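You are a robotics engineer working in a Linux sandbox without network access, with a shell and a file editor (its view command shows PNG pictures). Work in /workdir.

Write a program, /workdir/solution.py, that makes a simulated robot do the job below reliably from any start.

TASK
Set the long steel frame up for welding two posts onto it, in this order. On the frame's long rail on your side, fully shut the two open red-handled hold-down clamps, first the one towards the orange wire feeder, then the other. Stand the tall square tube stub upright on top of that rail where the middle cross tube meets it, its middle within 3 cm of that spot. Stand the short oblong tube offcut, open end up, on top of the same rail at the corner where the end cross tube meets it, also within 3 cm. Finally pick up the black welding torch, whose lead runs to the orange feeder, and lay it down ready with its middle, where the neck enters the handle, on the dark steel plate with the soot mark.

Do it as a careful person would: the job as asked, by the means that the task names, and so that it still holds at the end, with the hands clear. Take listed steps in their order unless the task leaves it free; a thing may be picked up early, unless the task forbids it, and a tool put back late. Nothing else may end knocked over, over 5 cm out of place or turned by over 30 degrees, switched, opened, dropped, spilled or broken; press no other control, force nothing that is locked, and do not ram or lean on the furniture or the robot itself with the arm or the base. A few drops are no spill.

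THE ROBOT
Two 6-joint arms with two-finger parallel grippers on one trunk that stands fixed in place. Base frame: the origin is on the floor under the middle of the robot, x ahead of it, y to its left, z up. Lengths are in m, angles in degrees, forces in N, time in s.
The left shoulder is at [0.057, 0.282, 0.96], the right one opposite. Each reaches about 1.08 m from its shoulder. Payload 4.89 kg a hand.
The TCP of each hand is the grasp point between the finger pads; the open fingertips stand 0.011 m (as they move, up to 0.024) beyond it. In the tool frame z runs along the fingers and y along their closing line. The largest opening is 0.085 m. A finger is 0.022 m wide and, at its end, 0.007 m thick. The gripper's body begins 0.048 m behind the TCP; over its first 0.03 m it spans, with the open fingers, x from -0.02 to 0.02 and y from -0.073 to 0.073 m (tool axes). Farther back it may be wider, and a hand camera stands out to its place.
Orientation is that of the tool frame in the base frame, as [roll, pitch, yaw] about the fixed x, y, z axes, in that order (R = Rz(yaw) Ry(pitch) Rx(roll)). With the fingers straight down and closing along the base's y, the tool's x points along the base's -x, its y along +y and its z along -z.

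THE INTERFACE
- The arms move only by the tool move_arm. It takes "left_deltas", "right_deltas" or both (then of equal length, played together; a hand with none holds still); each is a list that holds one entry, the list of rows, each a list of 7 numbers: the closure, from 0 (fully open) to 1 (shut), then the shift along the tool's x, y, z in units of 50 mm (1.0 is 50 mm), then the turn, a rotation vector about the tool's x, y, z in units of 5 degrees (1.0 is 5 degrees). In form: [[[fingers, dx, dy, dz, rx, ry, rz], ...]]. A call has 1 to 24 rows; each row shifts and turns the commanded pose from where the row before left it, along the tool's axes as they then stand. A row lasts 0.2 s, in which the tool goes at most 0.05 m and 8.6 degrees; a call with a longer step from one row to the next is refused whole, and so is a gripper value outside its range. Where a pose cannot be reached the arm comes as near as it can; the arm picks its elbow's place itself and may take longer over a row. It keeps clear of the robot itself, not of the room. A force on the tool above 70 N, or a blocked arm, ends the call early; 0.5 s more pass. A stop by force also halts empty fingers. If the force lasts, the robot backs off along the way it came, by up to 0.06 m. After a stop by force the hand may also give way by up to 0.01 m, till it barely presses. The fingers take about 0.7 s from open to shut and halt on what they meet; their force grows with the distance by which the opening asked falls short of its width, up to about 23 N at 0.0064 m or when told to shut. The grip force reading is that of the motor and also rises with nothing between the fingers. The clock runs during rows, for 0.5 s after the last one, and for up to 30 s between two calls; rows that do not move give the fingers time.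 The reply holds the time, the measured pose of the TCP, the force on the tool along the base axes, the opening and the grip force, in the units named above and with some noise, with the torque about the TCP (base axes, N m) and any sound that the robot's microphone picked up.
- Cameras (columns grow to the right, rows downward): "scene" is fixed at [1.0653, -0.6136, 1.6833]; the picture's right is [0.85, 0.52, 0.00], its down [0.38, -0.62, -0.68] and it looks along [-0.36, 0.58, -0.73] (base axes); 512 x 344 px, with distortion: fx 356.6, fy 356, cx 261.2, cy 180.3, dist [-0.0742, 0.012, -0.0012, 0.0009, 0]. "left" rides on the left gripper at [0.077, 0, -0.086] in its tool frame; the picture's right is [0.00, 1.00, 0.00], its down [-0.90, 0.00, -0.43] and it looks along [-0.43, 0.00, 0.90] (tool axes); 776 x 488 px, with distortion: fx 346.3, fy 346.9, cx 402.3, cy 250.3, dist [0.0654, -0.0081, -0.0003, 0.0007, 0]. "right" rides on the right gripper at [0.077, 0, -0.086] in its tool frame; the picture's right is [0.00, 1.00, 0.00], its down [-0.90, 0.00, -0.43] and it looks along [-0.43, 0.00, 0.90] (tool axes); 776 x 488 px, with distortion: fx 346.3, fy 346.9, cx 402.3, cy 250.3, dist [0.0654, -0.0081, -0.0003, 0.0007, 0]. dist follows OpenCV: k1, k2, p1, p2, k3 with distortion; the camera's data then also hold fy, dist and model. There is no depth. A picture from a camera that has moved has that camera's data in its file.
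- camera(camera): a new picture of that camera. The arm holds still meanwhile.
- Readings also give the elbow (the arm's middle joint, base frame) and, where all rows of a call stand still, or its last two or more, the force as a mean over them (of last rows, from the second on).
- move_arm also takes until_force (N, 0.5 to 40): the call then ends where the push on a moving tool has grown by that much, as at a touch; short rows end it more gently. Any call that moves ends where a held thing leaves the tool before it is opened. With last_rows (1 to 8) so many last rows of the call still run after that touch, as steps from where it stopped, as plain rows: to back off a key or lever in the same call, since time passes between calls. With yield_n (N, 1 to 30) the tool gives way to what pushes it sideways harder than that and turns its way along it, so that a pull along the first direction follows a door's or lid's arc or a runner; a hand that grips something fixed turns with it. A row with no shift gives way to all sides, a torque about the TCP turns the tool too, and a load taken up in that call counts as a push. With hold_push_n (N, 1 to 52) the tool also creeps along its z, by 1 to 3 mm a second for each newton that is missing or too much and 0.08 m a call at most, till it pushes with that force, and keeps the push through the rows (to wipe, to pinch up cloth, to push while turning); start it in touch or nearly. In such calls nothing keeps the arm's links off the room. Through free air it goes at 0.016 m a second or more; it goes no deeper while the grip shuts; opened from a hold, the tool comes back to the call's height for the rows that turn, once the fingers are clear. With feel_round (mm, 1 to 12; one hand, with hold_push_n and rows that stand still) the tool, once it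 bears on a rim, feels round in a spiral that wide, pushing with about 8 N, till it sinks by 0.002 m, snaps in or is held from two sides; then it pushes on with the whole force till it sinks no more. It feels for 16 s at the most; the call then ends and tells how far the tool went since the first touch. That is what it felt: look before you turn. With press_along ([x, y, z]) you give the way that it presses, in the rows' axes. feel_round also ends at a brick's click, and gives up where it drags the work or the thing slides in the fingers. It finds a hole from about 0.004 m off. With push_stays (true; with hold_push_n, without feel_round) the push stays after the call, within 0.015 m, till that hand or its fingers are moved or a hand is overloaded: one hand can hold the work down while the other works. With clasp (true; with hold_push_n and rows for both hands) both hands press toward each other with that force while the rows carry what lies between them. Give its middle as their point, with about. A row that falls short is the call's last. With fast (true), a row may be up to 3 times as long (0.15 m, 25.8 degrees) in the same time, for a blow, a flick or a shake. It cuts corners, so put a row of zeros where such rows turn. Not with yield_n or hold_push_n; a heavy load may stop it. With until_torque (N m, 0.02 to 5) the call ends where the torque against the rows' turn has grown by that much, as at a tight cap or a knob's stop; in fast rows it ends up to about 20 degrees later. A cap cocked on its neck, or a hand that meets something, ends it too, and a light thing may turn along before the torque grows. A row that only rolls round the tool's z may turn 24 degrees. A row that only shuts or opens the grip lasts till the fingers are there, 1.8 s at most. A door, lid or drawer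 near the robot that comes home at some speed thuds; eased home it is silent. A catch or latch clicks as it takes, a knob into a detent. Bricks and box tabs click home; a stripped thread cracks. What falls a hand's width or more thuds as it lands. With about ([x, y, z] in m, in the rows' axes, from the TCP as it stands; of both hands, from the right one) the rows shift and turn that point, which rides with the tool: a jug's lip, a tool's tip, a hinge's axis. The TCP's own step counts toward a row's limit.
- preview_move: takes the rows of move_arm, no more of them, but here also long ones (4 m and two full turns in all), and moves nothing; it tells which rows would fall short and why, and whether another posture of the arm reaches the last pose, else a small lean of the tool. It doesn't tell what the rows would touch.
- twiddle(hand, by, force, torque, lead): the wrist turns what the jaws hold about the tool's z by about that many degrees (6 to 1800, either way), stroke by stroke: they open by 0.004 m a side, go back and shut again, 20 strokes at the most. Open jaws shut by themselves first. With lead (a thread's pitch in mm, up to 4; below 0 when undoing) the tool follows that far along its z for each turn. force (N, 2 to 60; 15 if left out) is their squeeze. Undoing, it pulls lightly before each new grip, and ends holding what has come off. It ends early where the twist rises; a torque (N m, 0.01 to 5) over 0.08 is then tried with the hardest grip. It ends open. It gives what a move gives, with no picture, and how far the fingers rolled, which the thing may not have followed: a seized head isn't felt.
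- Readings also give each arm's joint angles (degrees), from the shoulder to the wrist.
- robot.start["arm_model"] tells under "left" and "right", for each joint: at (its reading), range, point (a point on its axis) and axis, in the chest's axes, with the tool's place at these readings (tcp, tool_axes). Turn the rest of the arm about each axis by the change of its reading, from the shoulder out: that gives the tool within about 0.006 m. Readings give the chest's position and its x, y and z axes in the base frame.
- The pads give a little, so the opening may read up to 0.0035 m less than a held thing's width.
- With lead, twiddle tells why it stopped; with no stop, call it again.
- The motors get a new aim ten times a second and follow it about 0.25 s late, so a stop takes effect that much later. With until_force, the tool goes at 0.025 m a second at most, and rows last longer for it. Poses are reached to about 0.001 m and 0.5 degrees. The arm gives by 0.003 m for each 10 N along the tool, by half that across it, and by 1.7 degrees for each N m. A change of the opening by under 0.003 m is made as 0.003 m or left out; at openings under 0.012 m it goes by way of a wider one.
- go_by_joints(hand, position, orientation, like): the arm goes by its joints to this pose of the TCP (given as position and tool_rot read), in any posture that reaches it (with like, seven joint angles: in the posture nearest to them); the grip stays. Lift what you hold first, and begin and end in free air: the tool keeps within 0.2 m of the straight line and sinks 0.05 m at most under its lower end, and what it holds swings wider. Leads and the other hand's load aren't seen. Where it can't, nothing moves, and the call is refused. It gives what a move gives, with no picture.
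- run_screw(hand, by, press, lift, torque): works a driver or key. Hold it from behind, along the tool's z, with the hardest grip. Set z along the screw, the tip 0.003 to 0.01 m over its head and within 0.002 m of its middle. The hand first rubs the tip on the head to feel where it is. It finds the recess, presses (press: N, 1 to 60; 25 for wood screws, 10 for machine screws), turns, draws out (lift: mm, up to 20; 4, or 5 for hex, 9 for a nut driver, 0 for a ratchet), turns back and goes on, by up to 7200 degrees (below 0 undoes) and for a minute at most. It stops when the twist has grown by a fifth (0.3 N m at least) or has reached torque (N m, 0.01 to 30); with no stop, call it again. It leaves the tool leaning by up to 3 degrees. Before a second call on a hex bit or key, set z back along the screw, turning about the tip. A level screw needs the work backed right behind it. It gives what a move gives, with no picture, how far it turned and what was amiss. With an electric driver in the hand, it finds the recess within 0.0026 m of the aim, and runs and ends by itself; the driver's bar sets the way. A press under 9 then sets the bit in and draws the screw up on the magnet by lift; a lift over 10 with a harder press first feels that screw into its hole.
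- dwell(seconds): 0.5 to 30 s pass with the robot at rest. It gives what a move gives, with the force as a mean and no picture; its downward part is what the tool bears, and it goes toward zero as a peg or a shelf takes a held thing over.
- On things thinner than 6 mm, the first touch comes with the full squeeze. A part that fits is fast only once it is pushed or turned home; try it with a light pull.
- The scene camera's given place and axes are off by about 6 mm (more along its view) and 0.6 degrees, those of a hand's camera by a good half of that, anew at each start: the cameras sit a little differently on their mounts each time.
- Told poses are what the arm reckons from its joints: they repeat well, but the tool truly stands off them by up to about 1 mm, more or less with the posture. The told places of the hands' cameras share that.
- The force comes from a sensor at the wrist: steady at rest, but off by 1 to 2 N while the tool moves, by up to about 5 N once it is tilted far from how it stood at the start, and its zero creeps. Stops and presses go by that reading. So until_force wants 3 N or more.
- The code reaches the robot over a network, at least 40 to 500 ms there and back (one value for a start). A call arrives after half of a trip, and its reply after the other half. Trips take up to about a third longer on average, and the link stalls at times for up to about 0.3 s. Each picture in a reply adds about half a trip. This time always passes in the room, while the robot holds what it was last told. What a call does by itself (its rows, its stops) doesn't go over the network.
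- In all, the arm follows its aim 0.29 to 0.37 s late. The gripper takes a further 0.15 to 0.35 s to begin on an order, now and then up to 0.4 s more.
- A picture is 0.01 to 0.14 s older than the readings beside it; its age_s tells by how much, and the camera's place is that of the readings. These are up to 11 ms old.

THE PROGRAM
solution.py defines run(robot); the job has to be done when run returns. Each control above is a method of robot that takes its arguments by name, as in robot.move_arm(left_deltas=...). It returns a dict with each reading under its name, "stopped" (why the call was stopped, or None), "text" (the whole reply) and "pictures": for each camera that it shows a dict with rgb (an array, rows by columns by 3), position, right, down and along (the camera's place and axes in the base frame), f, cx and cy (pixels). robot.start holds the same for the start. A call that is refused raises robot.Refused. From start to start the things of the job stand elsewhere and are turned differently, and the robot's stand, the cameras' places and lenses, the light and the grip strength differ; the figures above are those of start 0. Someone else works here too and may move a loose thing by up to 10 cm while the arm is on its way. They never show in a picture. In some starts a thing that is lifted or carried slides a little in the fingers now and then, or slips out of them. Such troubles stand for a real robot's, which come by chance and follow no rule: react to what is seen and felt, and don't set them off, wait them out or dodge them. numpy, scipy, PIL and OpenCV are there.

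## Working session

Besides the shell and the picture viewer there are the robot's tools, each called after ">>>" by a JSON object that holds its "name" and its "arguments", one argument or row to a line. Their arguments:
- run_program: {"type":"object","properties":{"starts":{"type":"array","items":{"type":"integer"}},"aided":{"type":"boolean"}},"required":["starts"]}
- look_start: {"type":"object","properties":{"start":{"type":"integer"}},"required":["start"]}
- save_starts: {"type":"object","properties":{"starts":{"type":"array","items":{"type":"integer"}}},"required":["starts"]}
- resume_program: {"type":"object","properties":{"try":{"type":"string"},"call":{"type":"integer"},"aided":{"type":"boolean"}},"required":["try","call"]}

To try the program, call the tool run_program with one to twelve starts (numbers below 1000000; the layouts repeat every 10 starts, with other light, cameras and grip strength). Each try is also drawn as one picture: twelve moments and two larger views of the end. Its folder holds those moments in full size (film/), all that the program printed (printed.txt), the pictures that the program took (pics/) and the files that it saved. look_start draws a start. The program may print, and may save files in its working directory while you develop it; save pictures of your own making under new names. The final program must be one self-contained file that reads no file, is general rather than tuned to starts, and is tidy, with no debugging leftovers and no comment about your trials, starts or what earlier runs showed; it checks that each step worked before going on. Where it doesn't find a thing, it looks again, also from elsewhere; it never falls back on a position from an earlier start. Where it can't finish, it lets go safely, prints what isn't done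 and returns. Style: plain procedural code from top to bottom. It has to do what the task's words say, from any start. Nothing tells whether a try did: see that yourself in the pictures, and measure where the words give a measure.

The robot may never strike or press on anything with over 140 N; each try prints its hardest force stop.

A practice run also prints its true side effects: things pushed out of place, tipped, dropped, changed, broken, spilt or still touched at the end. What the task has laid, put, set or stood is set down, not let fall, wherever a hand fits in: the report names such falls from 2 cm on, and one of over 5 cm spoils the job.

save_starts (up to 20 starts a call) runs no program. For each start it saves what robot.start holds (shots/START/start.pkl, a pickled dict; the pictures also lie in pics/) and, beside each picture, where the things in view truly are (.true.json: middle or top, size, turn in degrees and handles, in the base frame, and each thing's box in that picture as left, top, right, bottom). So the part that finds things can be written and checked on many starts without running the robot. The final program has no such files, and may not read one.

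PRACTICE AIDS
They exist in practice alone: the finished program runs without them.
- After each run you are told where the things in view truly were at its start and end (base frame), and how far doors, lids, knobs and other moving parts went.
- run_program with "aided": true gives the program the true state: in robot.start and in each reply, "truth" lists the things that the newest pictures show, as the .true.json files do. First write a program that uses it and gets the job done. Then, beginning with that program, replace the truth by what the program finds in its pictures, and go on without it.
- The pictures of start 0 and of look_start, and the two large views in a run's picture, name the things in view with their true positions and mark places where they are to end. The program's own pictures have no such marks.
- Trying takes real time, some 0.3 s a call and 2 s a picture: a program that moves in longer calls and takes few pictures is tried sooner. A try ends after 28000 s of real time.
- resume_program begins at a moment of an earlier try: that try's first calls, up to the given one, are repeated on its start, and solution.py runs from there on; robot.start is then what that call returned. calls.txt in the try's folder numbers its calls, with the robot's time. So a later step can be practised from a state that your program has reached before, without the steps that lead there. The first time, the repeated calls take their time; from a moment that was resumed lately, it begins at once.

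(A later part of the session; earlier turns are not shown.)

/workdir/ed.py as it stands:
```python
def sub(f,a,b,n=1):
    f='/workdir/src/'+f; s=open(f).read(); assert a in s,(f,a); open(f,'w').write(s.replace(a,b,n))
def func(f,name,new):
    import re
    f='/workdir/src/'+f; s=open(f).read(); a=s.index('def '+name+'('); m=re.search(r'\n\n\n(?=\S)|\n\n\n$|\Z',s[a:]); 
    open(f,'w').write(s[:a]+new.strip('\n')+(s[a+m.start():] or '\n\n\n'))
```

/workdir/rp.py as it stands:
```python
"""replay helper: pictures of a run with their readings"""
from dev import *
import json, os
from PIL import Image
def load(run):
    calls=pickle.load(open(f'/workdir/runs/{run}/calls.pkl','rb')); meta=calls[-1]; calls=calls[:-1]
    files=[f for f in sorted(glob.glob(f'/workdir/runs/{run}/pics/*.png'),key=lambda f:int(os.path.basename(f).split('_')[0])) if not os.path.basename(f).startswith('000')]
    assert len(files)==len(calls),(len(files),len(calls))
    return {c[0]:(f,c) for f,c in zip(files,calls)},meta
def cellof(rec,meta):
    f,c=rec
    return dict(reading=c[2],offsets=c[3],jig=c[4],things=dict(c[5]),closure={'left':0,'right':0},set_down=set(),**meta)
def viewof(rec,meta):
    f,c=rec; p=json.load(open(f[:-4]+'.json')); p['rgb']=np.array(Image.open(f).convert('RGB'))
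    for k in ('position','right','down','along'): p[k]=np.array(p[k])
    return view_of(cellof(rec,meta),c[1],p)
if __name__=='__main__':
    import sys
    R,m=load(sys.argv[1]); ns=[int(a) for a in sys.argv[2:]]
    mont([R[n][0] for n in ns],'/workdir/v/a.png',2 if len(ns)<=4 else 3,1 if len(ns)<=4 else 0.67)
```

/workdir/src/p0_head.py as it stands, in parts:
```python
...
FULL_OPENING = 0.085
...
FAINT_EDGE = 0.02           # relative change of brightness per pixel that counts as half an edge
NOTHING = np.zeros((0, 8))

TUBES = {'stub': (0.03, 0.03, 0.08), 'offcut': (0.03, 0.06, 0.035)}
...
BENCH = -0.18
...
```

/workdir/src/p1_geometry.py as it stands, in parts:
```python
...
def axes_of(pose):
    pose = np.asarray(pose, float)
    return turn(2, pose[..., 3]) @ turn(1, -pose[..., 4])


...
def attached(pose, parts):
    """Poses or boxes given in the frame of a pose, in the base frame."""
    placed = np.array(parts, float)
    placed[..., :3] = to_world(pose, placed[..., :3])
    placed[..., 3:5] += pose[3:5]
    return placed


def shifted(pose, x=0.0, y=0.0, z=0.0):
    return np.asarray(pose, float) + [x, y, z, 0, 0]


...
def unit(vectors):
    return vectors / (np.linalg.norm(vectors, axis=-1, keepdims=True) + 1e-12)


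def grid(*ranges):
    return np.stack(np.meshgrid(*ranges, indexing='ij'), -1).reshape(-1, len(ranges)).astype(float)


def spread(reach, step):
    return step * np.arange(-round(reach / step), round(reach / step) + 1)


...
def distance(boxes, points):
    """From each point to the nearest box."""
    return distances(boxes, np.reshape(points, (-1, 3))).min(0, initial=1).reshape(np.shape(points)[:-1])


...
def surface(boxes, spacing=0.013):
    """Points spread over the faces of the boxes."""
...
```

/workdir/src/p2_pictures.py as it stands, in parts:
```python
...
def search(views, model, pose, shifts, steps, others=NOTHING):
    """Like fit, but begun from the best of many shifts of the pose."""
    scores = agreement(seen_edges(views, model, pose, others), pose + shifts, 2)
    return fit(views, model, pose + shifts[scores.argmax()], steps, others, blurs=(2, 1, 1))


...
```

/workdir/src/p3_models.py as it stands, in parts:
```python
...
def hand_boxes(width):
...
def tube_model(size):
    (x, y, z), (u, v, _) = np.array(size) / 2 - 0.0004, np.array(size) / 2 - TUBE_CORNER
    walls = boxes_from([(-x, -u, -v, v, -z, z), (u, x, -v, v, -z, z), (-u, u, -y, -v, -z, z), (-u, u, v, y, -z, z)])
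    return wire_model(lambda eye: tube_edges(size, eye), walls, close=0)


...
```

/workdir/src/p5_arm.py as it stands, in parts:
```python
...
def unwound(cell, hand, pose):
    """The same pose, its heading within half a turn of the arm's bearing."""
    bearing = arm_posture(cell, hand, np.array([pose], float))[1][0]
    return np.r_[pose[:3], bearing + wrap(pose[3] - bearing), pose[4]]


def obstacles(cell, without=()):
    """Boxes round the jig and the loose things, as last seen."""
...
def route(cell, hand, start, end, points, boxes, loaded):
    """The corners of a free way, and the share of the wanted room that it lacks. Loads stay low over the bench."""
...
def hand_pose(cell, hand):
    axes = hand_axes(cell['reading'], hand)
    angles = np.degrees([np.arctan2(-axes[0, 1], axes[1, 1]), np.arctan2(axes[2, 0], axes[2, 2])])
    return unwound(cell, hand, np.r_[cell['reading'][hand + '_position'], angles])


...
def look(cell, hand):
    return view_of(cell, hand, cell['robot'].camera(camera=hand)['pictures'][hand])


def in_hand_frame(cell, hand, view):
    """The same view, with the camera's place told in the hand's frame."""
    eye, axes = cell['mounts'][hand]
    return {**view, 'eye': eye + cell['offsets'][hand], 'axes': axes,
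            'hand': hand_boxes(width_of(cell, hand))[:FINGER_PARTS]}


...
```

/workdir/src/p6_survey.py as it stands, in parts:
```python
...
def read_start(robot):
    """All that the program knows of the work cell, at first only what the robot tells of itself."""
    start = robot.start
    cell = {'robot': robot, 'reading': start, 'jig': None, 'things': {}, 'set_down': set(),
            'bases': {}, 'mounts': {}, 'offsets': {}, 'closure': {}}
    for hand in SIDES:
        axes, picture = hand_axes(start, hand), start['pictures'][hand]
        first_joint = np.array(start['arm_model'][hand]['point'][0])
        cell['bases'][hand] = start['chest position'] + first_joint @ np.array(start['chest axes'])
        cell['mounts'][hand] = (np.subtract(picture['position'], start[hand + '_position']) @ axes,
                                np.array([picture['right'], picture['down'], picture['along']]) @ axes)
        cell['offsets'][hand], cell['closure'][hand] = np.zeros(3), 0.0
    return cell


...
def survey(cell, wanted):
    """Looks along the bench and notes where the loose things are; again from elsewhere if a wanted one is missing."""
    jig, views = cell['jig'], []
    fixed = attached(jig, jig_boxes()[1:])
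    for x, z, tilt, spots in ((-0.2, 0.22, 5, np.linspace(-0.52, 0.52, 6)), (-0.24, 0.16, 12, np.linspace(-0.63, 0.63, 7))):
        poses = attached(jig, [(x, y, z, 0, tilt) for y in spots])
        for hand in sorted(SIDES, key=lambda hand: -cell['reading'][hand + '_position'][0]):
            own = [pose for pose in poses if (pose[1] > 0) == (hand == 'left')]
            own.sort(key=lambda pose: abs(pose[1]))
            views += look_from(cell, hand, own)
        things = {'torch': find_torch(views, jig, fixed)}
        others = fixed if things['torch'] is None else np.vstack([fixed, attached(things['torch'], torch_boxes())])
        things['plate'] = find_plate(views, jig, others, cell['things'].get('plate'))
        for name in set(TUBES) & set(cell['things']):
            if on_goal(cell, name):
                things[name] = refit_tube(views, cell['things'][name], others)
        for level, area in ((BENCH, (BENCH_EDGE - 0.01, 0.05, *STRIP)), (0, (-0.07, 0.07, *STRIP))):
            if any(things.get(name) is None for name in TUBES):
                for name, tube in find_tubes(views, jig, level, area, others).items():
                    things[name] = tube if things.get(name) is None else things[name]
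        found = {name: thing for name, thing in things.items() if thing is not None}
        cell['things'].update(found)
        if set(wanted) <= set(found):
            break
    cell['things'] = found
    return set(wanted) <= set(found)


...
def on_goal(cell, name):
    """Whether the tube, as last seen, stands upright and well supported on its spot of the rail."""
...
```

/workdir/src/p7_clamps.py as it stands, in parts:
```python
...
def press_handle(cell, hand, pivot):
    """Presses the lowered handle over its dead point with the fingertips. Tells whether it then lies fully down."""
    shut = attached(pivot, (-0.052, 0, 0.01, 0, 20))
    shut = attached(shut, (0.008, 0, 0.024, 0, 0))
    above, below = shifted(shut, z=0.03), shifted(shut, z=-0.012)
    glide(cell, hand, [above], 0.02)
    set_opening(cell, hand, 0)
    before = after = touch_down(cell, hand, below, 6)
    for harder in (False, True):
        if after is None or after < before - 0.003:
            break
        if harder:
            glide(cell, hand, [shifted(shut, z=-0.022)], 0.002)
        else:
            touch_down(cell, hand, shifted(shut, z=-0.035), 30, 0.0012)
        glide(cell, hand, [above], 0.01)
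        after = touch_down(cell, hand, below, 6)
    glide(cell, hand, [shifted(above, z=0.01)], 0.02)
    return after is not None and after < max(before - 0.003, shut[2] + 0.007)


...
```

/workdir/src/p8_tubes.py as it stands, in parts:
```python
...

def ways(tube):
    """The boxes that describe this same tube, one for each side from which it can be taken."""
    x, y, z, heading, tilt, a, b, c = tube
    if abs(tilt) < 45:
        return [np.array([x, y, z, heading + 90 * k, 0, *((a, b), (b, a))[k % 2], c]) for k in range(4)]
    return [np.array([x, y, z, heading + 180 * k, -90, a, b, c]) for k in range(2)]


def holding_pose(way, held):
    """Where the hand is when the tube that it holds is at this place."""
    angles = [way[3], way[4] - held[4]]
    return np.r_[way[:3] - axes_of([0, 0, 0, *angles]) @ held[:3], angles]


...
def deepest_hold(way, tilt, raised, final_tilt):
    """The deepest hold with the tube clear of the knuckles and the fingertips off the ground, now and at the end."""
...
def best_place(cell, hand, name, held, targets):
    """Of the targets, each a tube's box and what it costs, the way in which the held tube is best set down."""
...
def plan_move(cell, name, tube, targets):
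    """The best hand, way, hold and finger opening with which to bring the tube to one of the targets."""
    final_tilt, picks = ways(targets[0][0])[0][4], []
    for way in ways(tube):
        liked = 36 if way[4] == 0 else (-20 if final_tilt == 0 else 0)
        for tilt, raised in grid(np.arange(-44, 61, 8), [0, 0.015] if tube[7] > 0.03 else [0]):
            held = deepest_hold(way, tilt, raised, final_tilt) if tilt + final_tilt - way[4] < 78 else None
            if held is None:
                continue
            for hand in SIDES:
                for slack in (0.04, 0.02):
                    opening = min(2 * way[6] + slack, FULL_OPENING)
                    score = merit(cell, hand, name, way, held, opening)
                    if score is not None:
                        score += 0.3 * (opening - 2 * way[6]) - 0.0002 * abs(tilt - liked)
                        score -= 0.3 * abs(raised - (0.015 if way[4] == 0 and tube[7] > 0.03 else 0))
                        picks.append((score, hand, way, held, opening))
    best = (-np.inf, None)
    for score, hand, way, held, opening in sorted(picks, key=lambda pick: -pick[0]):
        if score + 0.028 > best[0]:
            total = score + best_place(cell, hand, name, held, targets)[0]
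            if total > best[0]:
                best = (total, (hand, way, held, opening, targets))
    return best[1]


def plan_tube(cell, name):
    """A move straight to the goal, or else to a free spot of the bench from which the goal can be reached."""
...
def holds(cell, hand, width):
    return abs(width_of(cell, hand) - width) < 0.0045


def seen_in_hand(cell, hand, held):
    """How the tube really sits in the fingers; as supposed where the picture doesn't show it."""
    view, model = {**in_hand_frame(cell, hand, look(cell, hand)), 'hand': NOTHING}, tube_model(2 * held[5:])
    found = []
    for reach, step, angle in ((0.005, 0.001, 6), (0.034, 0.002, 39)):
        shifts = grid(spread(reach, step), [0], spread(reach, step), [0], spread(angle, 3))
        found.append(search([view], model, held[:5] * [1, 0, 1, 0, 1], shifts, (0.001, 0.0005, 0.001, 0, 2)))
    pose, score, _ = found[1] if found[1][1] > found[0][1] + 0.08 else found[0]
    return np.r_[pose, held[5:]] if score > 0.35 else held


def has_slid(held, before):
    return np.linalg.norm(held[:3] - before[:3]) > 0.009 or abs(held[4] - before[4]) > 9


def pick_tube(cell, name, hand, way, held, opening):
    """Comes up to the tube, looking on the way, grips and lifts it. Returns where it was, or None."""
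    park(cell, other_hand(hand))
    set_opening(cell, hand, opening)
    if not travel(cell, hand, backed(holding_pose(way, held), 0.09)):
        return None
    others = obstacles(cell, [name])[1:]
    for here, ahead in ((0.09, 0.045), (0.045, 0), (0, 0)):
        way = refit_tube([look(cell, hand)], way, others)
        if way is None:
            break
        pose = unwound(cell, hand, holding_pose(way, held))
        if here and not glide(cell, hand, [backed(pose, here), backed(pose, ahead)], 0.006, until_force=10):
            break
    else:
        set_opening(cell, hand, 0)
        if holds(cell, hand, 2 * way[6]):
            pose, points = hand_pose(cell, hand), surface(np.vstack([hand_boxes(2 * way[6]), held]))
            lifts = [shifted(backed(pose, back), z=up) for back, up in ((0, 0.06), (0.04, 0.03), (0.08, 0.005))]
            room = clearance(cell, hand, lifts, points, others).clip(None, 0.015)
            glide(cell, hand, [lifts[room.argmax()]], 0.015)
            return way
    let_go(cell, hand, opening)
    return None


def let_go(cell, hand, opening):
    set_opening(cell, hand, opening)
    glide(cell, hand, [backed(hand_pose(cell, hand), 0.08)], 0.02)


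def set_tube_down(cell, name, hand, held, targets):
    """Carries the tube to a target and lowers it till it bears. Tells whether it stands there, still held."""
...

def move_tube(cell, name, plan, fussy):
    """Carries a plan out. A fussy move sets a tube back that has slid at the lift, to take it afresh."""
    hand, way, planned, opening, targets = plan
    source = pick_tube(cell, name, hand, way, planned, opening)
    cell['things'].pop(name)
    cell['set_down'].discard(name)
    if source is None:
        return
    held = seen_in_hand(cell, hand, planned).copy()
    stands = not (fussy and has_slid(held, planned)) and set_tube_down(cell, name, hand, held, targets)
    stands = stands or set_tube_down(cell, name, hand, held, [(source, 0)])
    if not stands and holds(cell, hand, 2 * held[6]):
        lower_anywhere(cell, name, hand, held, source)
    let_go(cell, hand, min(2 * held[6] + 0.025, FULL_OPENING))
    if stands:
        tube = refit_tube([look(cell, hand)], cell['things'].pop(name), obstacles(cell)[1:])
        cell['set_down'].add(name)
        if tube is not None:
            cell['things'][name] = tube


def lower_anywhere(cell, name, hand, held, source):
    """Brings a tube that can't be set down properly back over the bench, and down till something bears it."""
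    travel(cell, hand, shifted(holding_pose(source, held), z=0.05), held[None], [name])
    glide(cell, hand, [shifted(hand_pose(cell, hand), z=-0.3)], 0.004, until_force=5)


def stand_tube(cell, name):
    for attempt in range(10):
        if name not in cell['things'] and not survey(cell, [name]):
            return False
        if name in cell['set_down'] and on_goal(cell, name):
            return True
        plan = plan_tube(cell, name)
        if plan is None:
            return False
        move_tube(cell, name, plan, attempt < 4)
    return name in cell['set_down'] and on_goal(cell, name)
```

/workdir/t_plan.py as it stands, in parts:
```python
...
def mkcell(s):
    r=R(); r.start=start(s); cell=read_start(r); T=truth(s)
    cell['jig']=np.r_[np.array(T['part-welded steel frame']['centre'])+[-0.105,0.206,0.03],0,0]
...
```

```bash
cd /workdir && cat > e.py <<'EOF'
from ed import *
sub('p7_clamps.py',"-0.035), 30, 0.0012)","-0.035), 40, 0.0012)")
func('p8_tubes.py','ways','''
def ways(tube):
    """The boxes that describe this same tube, one for each side from which it can be taken."""
    x, y, z, heading, tilt, a, b, c = tube
    if abs(tilt) < 45:
        return [np.array([x, y, z, heading + 90 * k, 0, *((a, b), (b, a))[k % 2], c]) for k in range(4)]
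    return [np.array([x, y, z, heading + 180 * k, tilt * (-1) ** k, a, b, c]) for k in range(2)]
''')
sub('p8_tubes.py','''    final_tilt, picks = ways(targets[0][0])[0][4], []
    for way in ways(tube):
        liked = 36 if way[4] == 0 else (-20 if final_tilt == 0 else 0)
        for tilt, raised in grid(np.arange(-44, 61, 8), [0, 0.015] if tube[7] > 0.03 else [0]):
            held = deepest_hold(way, tilt, raised, final_tilt) if tilt + final_tilt - way[4] < 78 else None
''','''    picks = []
    for way in ways(tube):
        final_tilt = way[4] if targets[0][0][4] else 0
        liked = 0 if final_tilt else {0: 36, -90: -20, 90: 52}[way[4]]
        for tilt, raised in grid(np.arange(-44, 61, 8), [0, 0.015] if tube[7] > 0.03 else [0]):
            held = deepest_hold(way, tilt, raised, final_tilt) if -46 < tilt + final_tilt - way[4] < 78 else None
''')
func('p8_tubes.py','seen_in_hand','''
def seen_in_hand(cell, hand, held):
    """How the tube really sits in the fingers: as supposed, unless slid or turned fits the picture much better."""
    if not holds(cell, hand, 2 * held[6]):
        return held
    view, model = {**in_hand_frame(cell, hand, look(cell, hand)), 'hand': NOTHING}, tube_model(2 * held[5:])
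    best, seen = 0.0, held
    for reach, step, angle, margin in ((0.004, 0.001, 0, 0), (0.034, 0.002, 0, 0.06), (0.034, 0.002, 39, 0.15)):
        shifts = grid(spread(reach, step), [0], spread(reach, step), [0], spread(angle, 3))
        pose, score, _ = search([view], model, held[:5], shifts, (0.001, 0.0005, 0.001, 0, 2 if angle else 0))
        if score > best + margin:
            best, seen = score, np.r_[pose * [1, 0, 1, 0, 1], held[5:]] if margin and score > 0.4 else held
    return seen
''')
func('p8_tubes.py','move_tube','''
def move_tube(cell, name, plan, fussy):
    """Carries a plan out. A fussy move sets a tube back that has slid at the lift, to take it afresh."""
    hand, way, planned, opening, targets = plan
    source = pick_tube(cell, name, hand, way, planned, opening)
    cell['lost'][name] = cell['things'].pop(name)
    cell['set_down'].discard(name)
    if source is None:
        return
    held = seen_in_hand(cell, hand, planned).copy()
    stands = not (fussy and has_slid(held, planned)) and set_tube_down(cell, name, hand, held, targets)
    stands = stands or set_tube_down(cell, name, hand, held, [(source, 0)])
    if not stands and holds(cell, hand, 2 * held[6]):
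        lower_anywhere(cell, name, hand, held, source)
    tube = attached(hand_pose(cell, hand), held)
    if not holds(cell, hand, 2 * held[6]):
        gone = tube[:2] - source[:2]
        tube[:2] -= unit(gone) * min(np.linalg.norm(gone), STOPPING_WAY)
    cell['lost'][name] = tube
    let_go(cell, hand, min(2 * held[6] + 0.025, FULL_OPENING))
    if stands:
        tube = refit_tube([look(cell, hand)], cell['things'].pop(name), obstacles(cell)[1:])
        cell['set_down'].add(name)
        if tube is not None:
            cell['things'][name] = tube
''')
func('p8_tubes.py','stand_tube','''
def stand_tube(cell, name):
    misses = 0
    for attempt in range(12):
        if name in cell['things'] or survey(cell, [name]):
            if name in cell['set_down'] and on_goal(cell, name):
                return True
            plan = plan_tube(cell, name)
            if plan is not None:
                move_tube(cell, name, plan, attempt < 4)
                continue
            cell['lost'][name] = cell['things'].pop(name)
        misses += 1
        if misses == 3:
            break
    return name in cell['set_down'] and on_goal(cell, name)
''')
sub('p6_survey.py',"'things': {}, 'set_down': set(),","'things': {}, 'lost': {}, 'set_down': set(),")
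sub('p6_survey.py',"""                    things[name] = tube if things.get(name) is None else things[name]
""","""                    if things.get(name) is None:
                        things[name] = top_end_first(tube, known.get(name, tube))
""")
sub('p6_survey.py',"""    jig, views = cell['jig'], []
""","""    jig, known, views = cell['jig'], {**cell['lost'], **cell['things']}, []
""")
sub('p6_survey.py',"cell['things'].get('plate'))","known.get('plate'))")
sub('p6_survey.py',"""    cell['things'] = found
""","""    cell['things'], cell['lost'] = found, known
""")
func('p6_survey.py','refit_tube','''
def top_end_first(tube, before):
    """The tube with its z towards its top end: where it lies, the end that it leant or has toppled towards."""
    towards = 0.2 * axes_of(before)[:, 2] + tube[:3] - before[:3]
    if tube[4] and axes_of(tube)[:2, 2] @ towards[:2] < 0:
        return np.r_[tube[:4], -tube[4], tube[5:]]
    return tube


def refit_tube(views, tube, others):
    """The tube as these pictures show it, if it is still about where it was; else None."""
    shifts = grid(spread(0.012, 0.0015), spread(0.012, 0.0015), spread(0.004, 0.002), spread(9, 3), [0])
    pose, score, amount = search(views, tube_model(2 * tube[5:]), tube[:5], shifts, (0.001, 0.001, 0, 2, 0), others)
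    return np.r_[pose[:2], tube[2], pose[3:], tube[5:]] if score > 0.42 and amount > 20 else None
''')
sub('p0_head.py',"NOTHING = ","STOPPING_WAY = 0.03         # how far the hand goes on after it has lost a tube\nNOTHING = ")
sub('../rp.py',"set_down=set(),","set_down=set(),lost={},")
EOF
python e.py && sh build.sh && cat > t_plan2.py <<'EOF'
from t_plan import *
import sys
rng=np.random.default_rng(1)
for s in range(10):
    cell=mkcell(s)
    for name in ('stub','stub','offcut'):
        a,b,c=np.array(TUBES[name])/2
        if name=='offcut' and s%3==0: a,b=b,a
        keep=cell['things'][name]
        while True:
            p=attached(cell['jig'],(rng.uniform(-0.25,-0.1),rng.uniform(-0.45,0.3),BENCH+a,rng.uniform(-180,180),-90,a,b,c))
            if distance(obstacles(cell,[name])[1:],surface(p[None])).min()>0.015: break
        cell['things'][name]=p
        t=time.time(); pl=plan_tube(cell,name)
        if pl is None: print(s,name,p[:5],None,'%.0fs'%(time.time()-t))
        else:
            hand,way,held,op,tg=pl; sc,w2=best_place(cell,hand,name,held,tg)
            a_,b_=unwound(cell,hand,holding_pose(way,held)),unwound(cell,hand,holding_pose(w2,held))
            pts=surface(np.vstack([hand_boxes(2*held[6]),held]))
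            cs,lack=route(cell,hand,shifted(a_,z=0.06),shifted(b_,z=0.035),pts,obstacles(cell,[name]),True)
            print(s,name,p[[0,1,3]].round(2),hand,a_[3:].round(),b_[3:].round(),'direct' if len(tg)>1 else 'halfway','lack %.2f'%lack,'%.0fs'%(time.time()-t),flush=True)
        cell['things'][name]=keep
EOF
timeout 550 python t_plan2.py
```

```text
1298 solution.py
0 stub [ 0.77 -0.19 17.85] right [18. 28.] [45. 28.] halfway lack -0.18 3s
0 stub [  0.71  -0.4  -34.88] right [-35. -20.] [ 0. 70.] direct lack -0.38 2s
0 offcut [ 0.67 -0.3  90.13] left [ 90. -28.] [-0. 62.] direct lack 0.08 5s
1 stub [  0.69  -0.38 169.17] right [-11.  52.] [180. -38.] direct lack -0.10 1s
1 stub [ 0.72 -0.41 44.46] right [44. 20.] [45. 20.] halfway lack -0.15 3s
1 offcut [  0.65  -0.1  -14.64] right [-15.  -4.] [45. -4.] halfway lack -0.52 2s
2 stub [  0.83  -0.35 122.36] right [122. -20.] [-0. 70.] direct lack -0.52 1s
2 stub [  0.86  -0.41 108.85] right [109.  12.] [45. 12.] halfway lack -0.16 4s
2 offcut [  0.77  -0.49 127.88] right [-52.  -4.] [-45.  -4.] halfway lack -0.06 2s
3 stub [ 0.74 -0.49 52.46] right [ 52. -20.] [ 0. 70.] direct lack -0.37 2s
3 stub [ 0.84 -0.39 -6.4 ] right [-6. 12.] [135.  12.] halfway lack -0.16 3s
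3 offcut [ 0.83 -0.18 32.22] right [32. -4.] [135.  -4.] halfway lack 0.18 13s
4 stub [  0.82  -0.45 117.18] right [117. -20.] [ 0. 70.] direct lack -0.42 4s
4 stub [  0.72  -0.22 -65.97] right [-66. -44.] [-0. 46.] direct lack 0.60 7s
4 offcut [  0.8   -0.37 -37.35] right [-37.  -4.] [90. -4.] halfway lack 0.12 8s
5 stub [  0.74  -0.3  -28.37] right [-28.  -4.] [135.  -4.] halfway lack -0.05 8s
5 stub [   0.8    -0.09 -109.33] right [-109.  -20.] [ 0. 70.] direct lack -0.21 1s
5 offcut [  0.755   -0.3066   0.775   94.7263 -90.    ] None 17s
6 stub [  0.75  -0.4  -44.55] right [-45. -20.] [ 0. 70.] direct lack -0.33 2s
6 stub [  0.66  -0.35 -77.83] right [-78. -20.] [ 0. 70.] direct lack -0.13 2s
6 offcut [ 0.69 -0.27 27.61] right [28. 12.] [ 0. 12.] halfway lack -0.14 2s
7 stub [  0.79   0.08 104.81] right [105.  -4.] [-0. -4.] halfway lack -0.15 4s
7 stub [   0.72   -0.34 -132.23] right [-132.  -28.] [ 0. 62.] direct lack -0.18 3s
7 offcut [  0.72   0.09 -73.8 ] left [-74. -20.] [ 0. 70.] direct lack -0.08 5s
8 stub [ 0.87 -0.41 84.09] right [-96. -12.] [-45. -12.] halfway lack -0.06 7s
8 stub [  0.77  -0.21 -96.52] right [-97. -20.] [ 0. 70.] direct lack -0.10 2s
8 offcut [  0.87  -0.21 170.89] left [-189.  -44.] [ 0. 46.] direct lack -0.02 5s
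9 stub [  0.74  -0.2  158.74] right [159. -20.] [-0. 70.] direct lack -0.22 3s
9 stub [  0.83  -0.49 -70.74] right [-71. -20.] [-0. 70.] direct lack -0.19 1s
9 offcut [ 0.78  0.11 46.91] right [47. 12.] [45. 12.] halfway lack -0.42 3s
```

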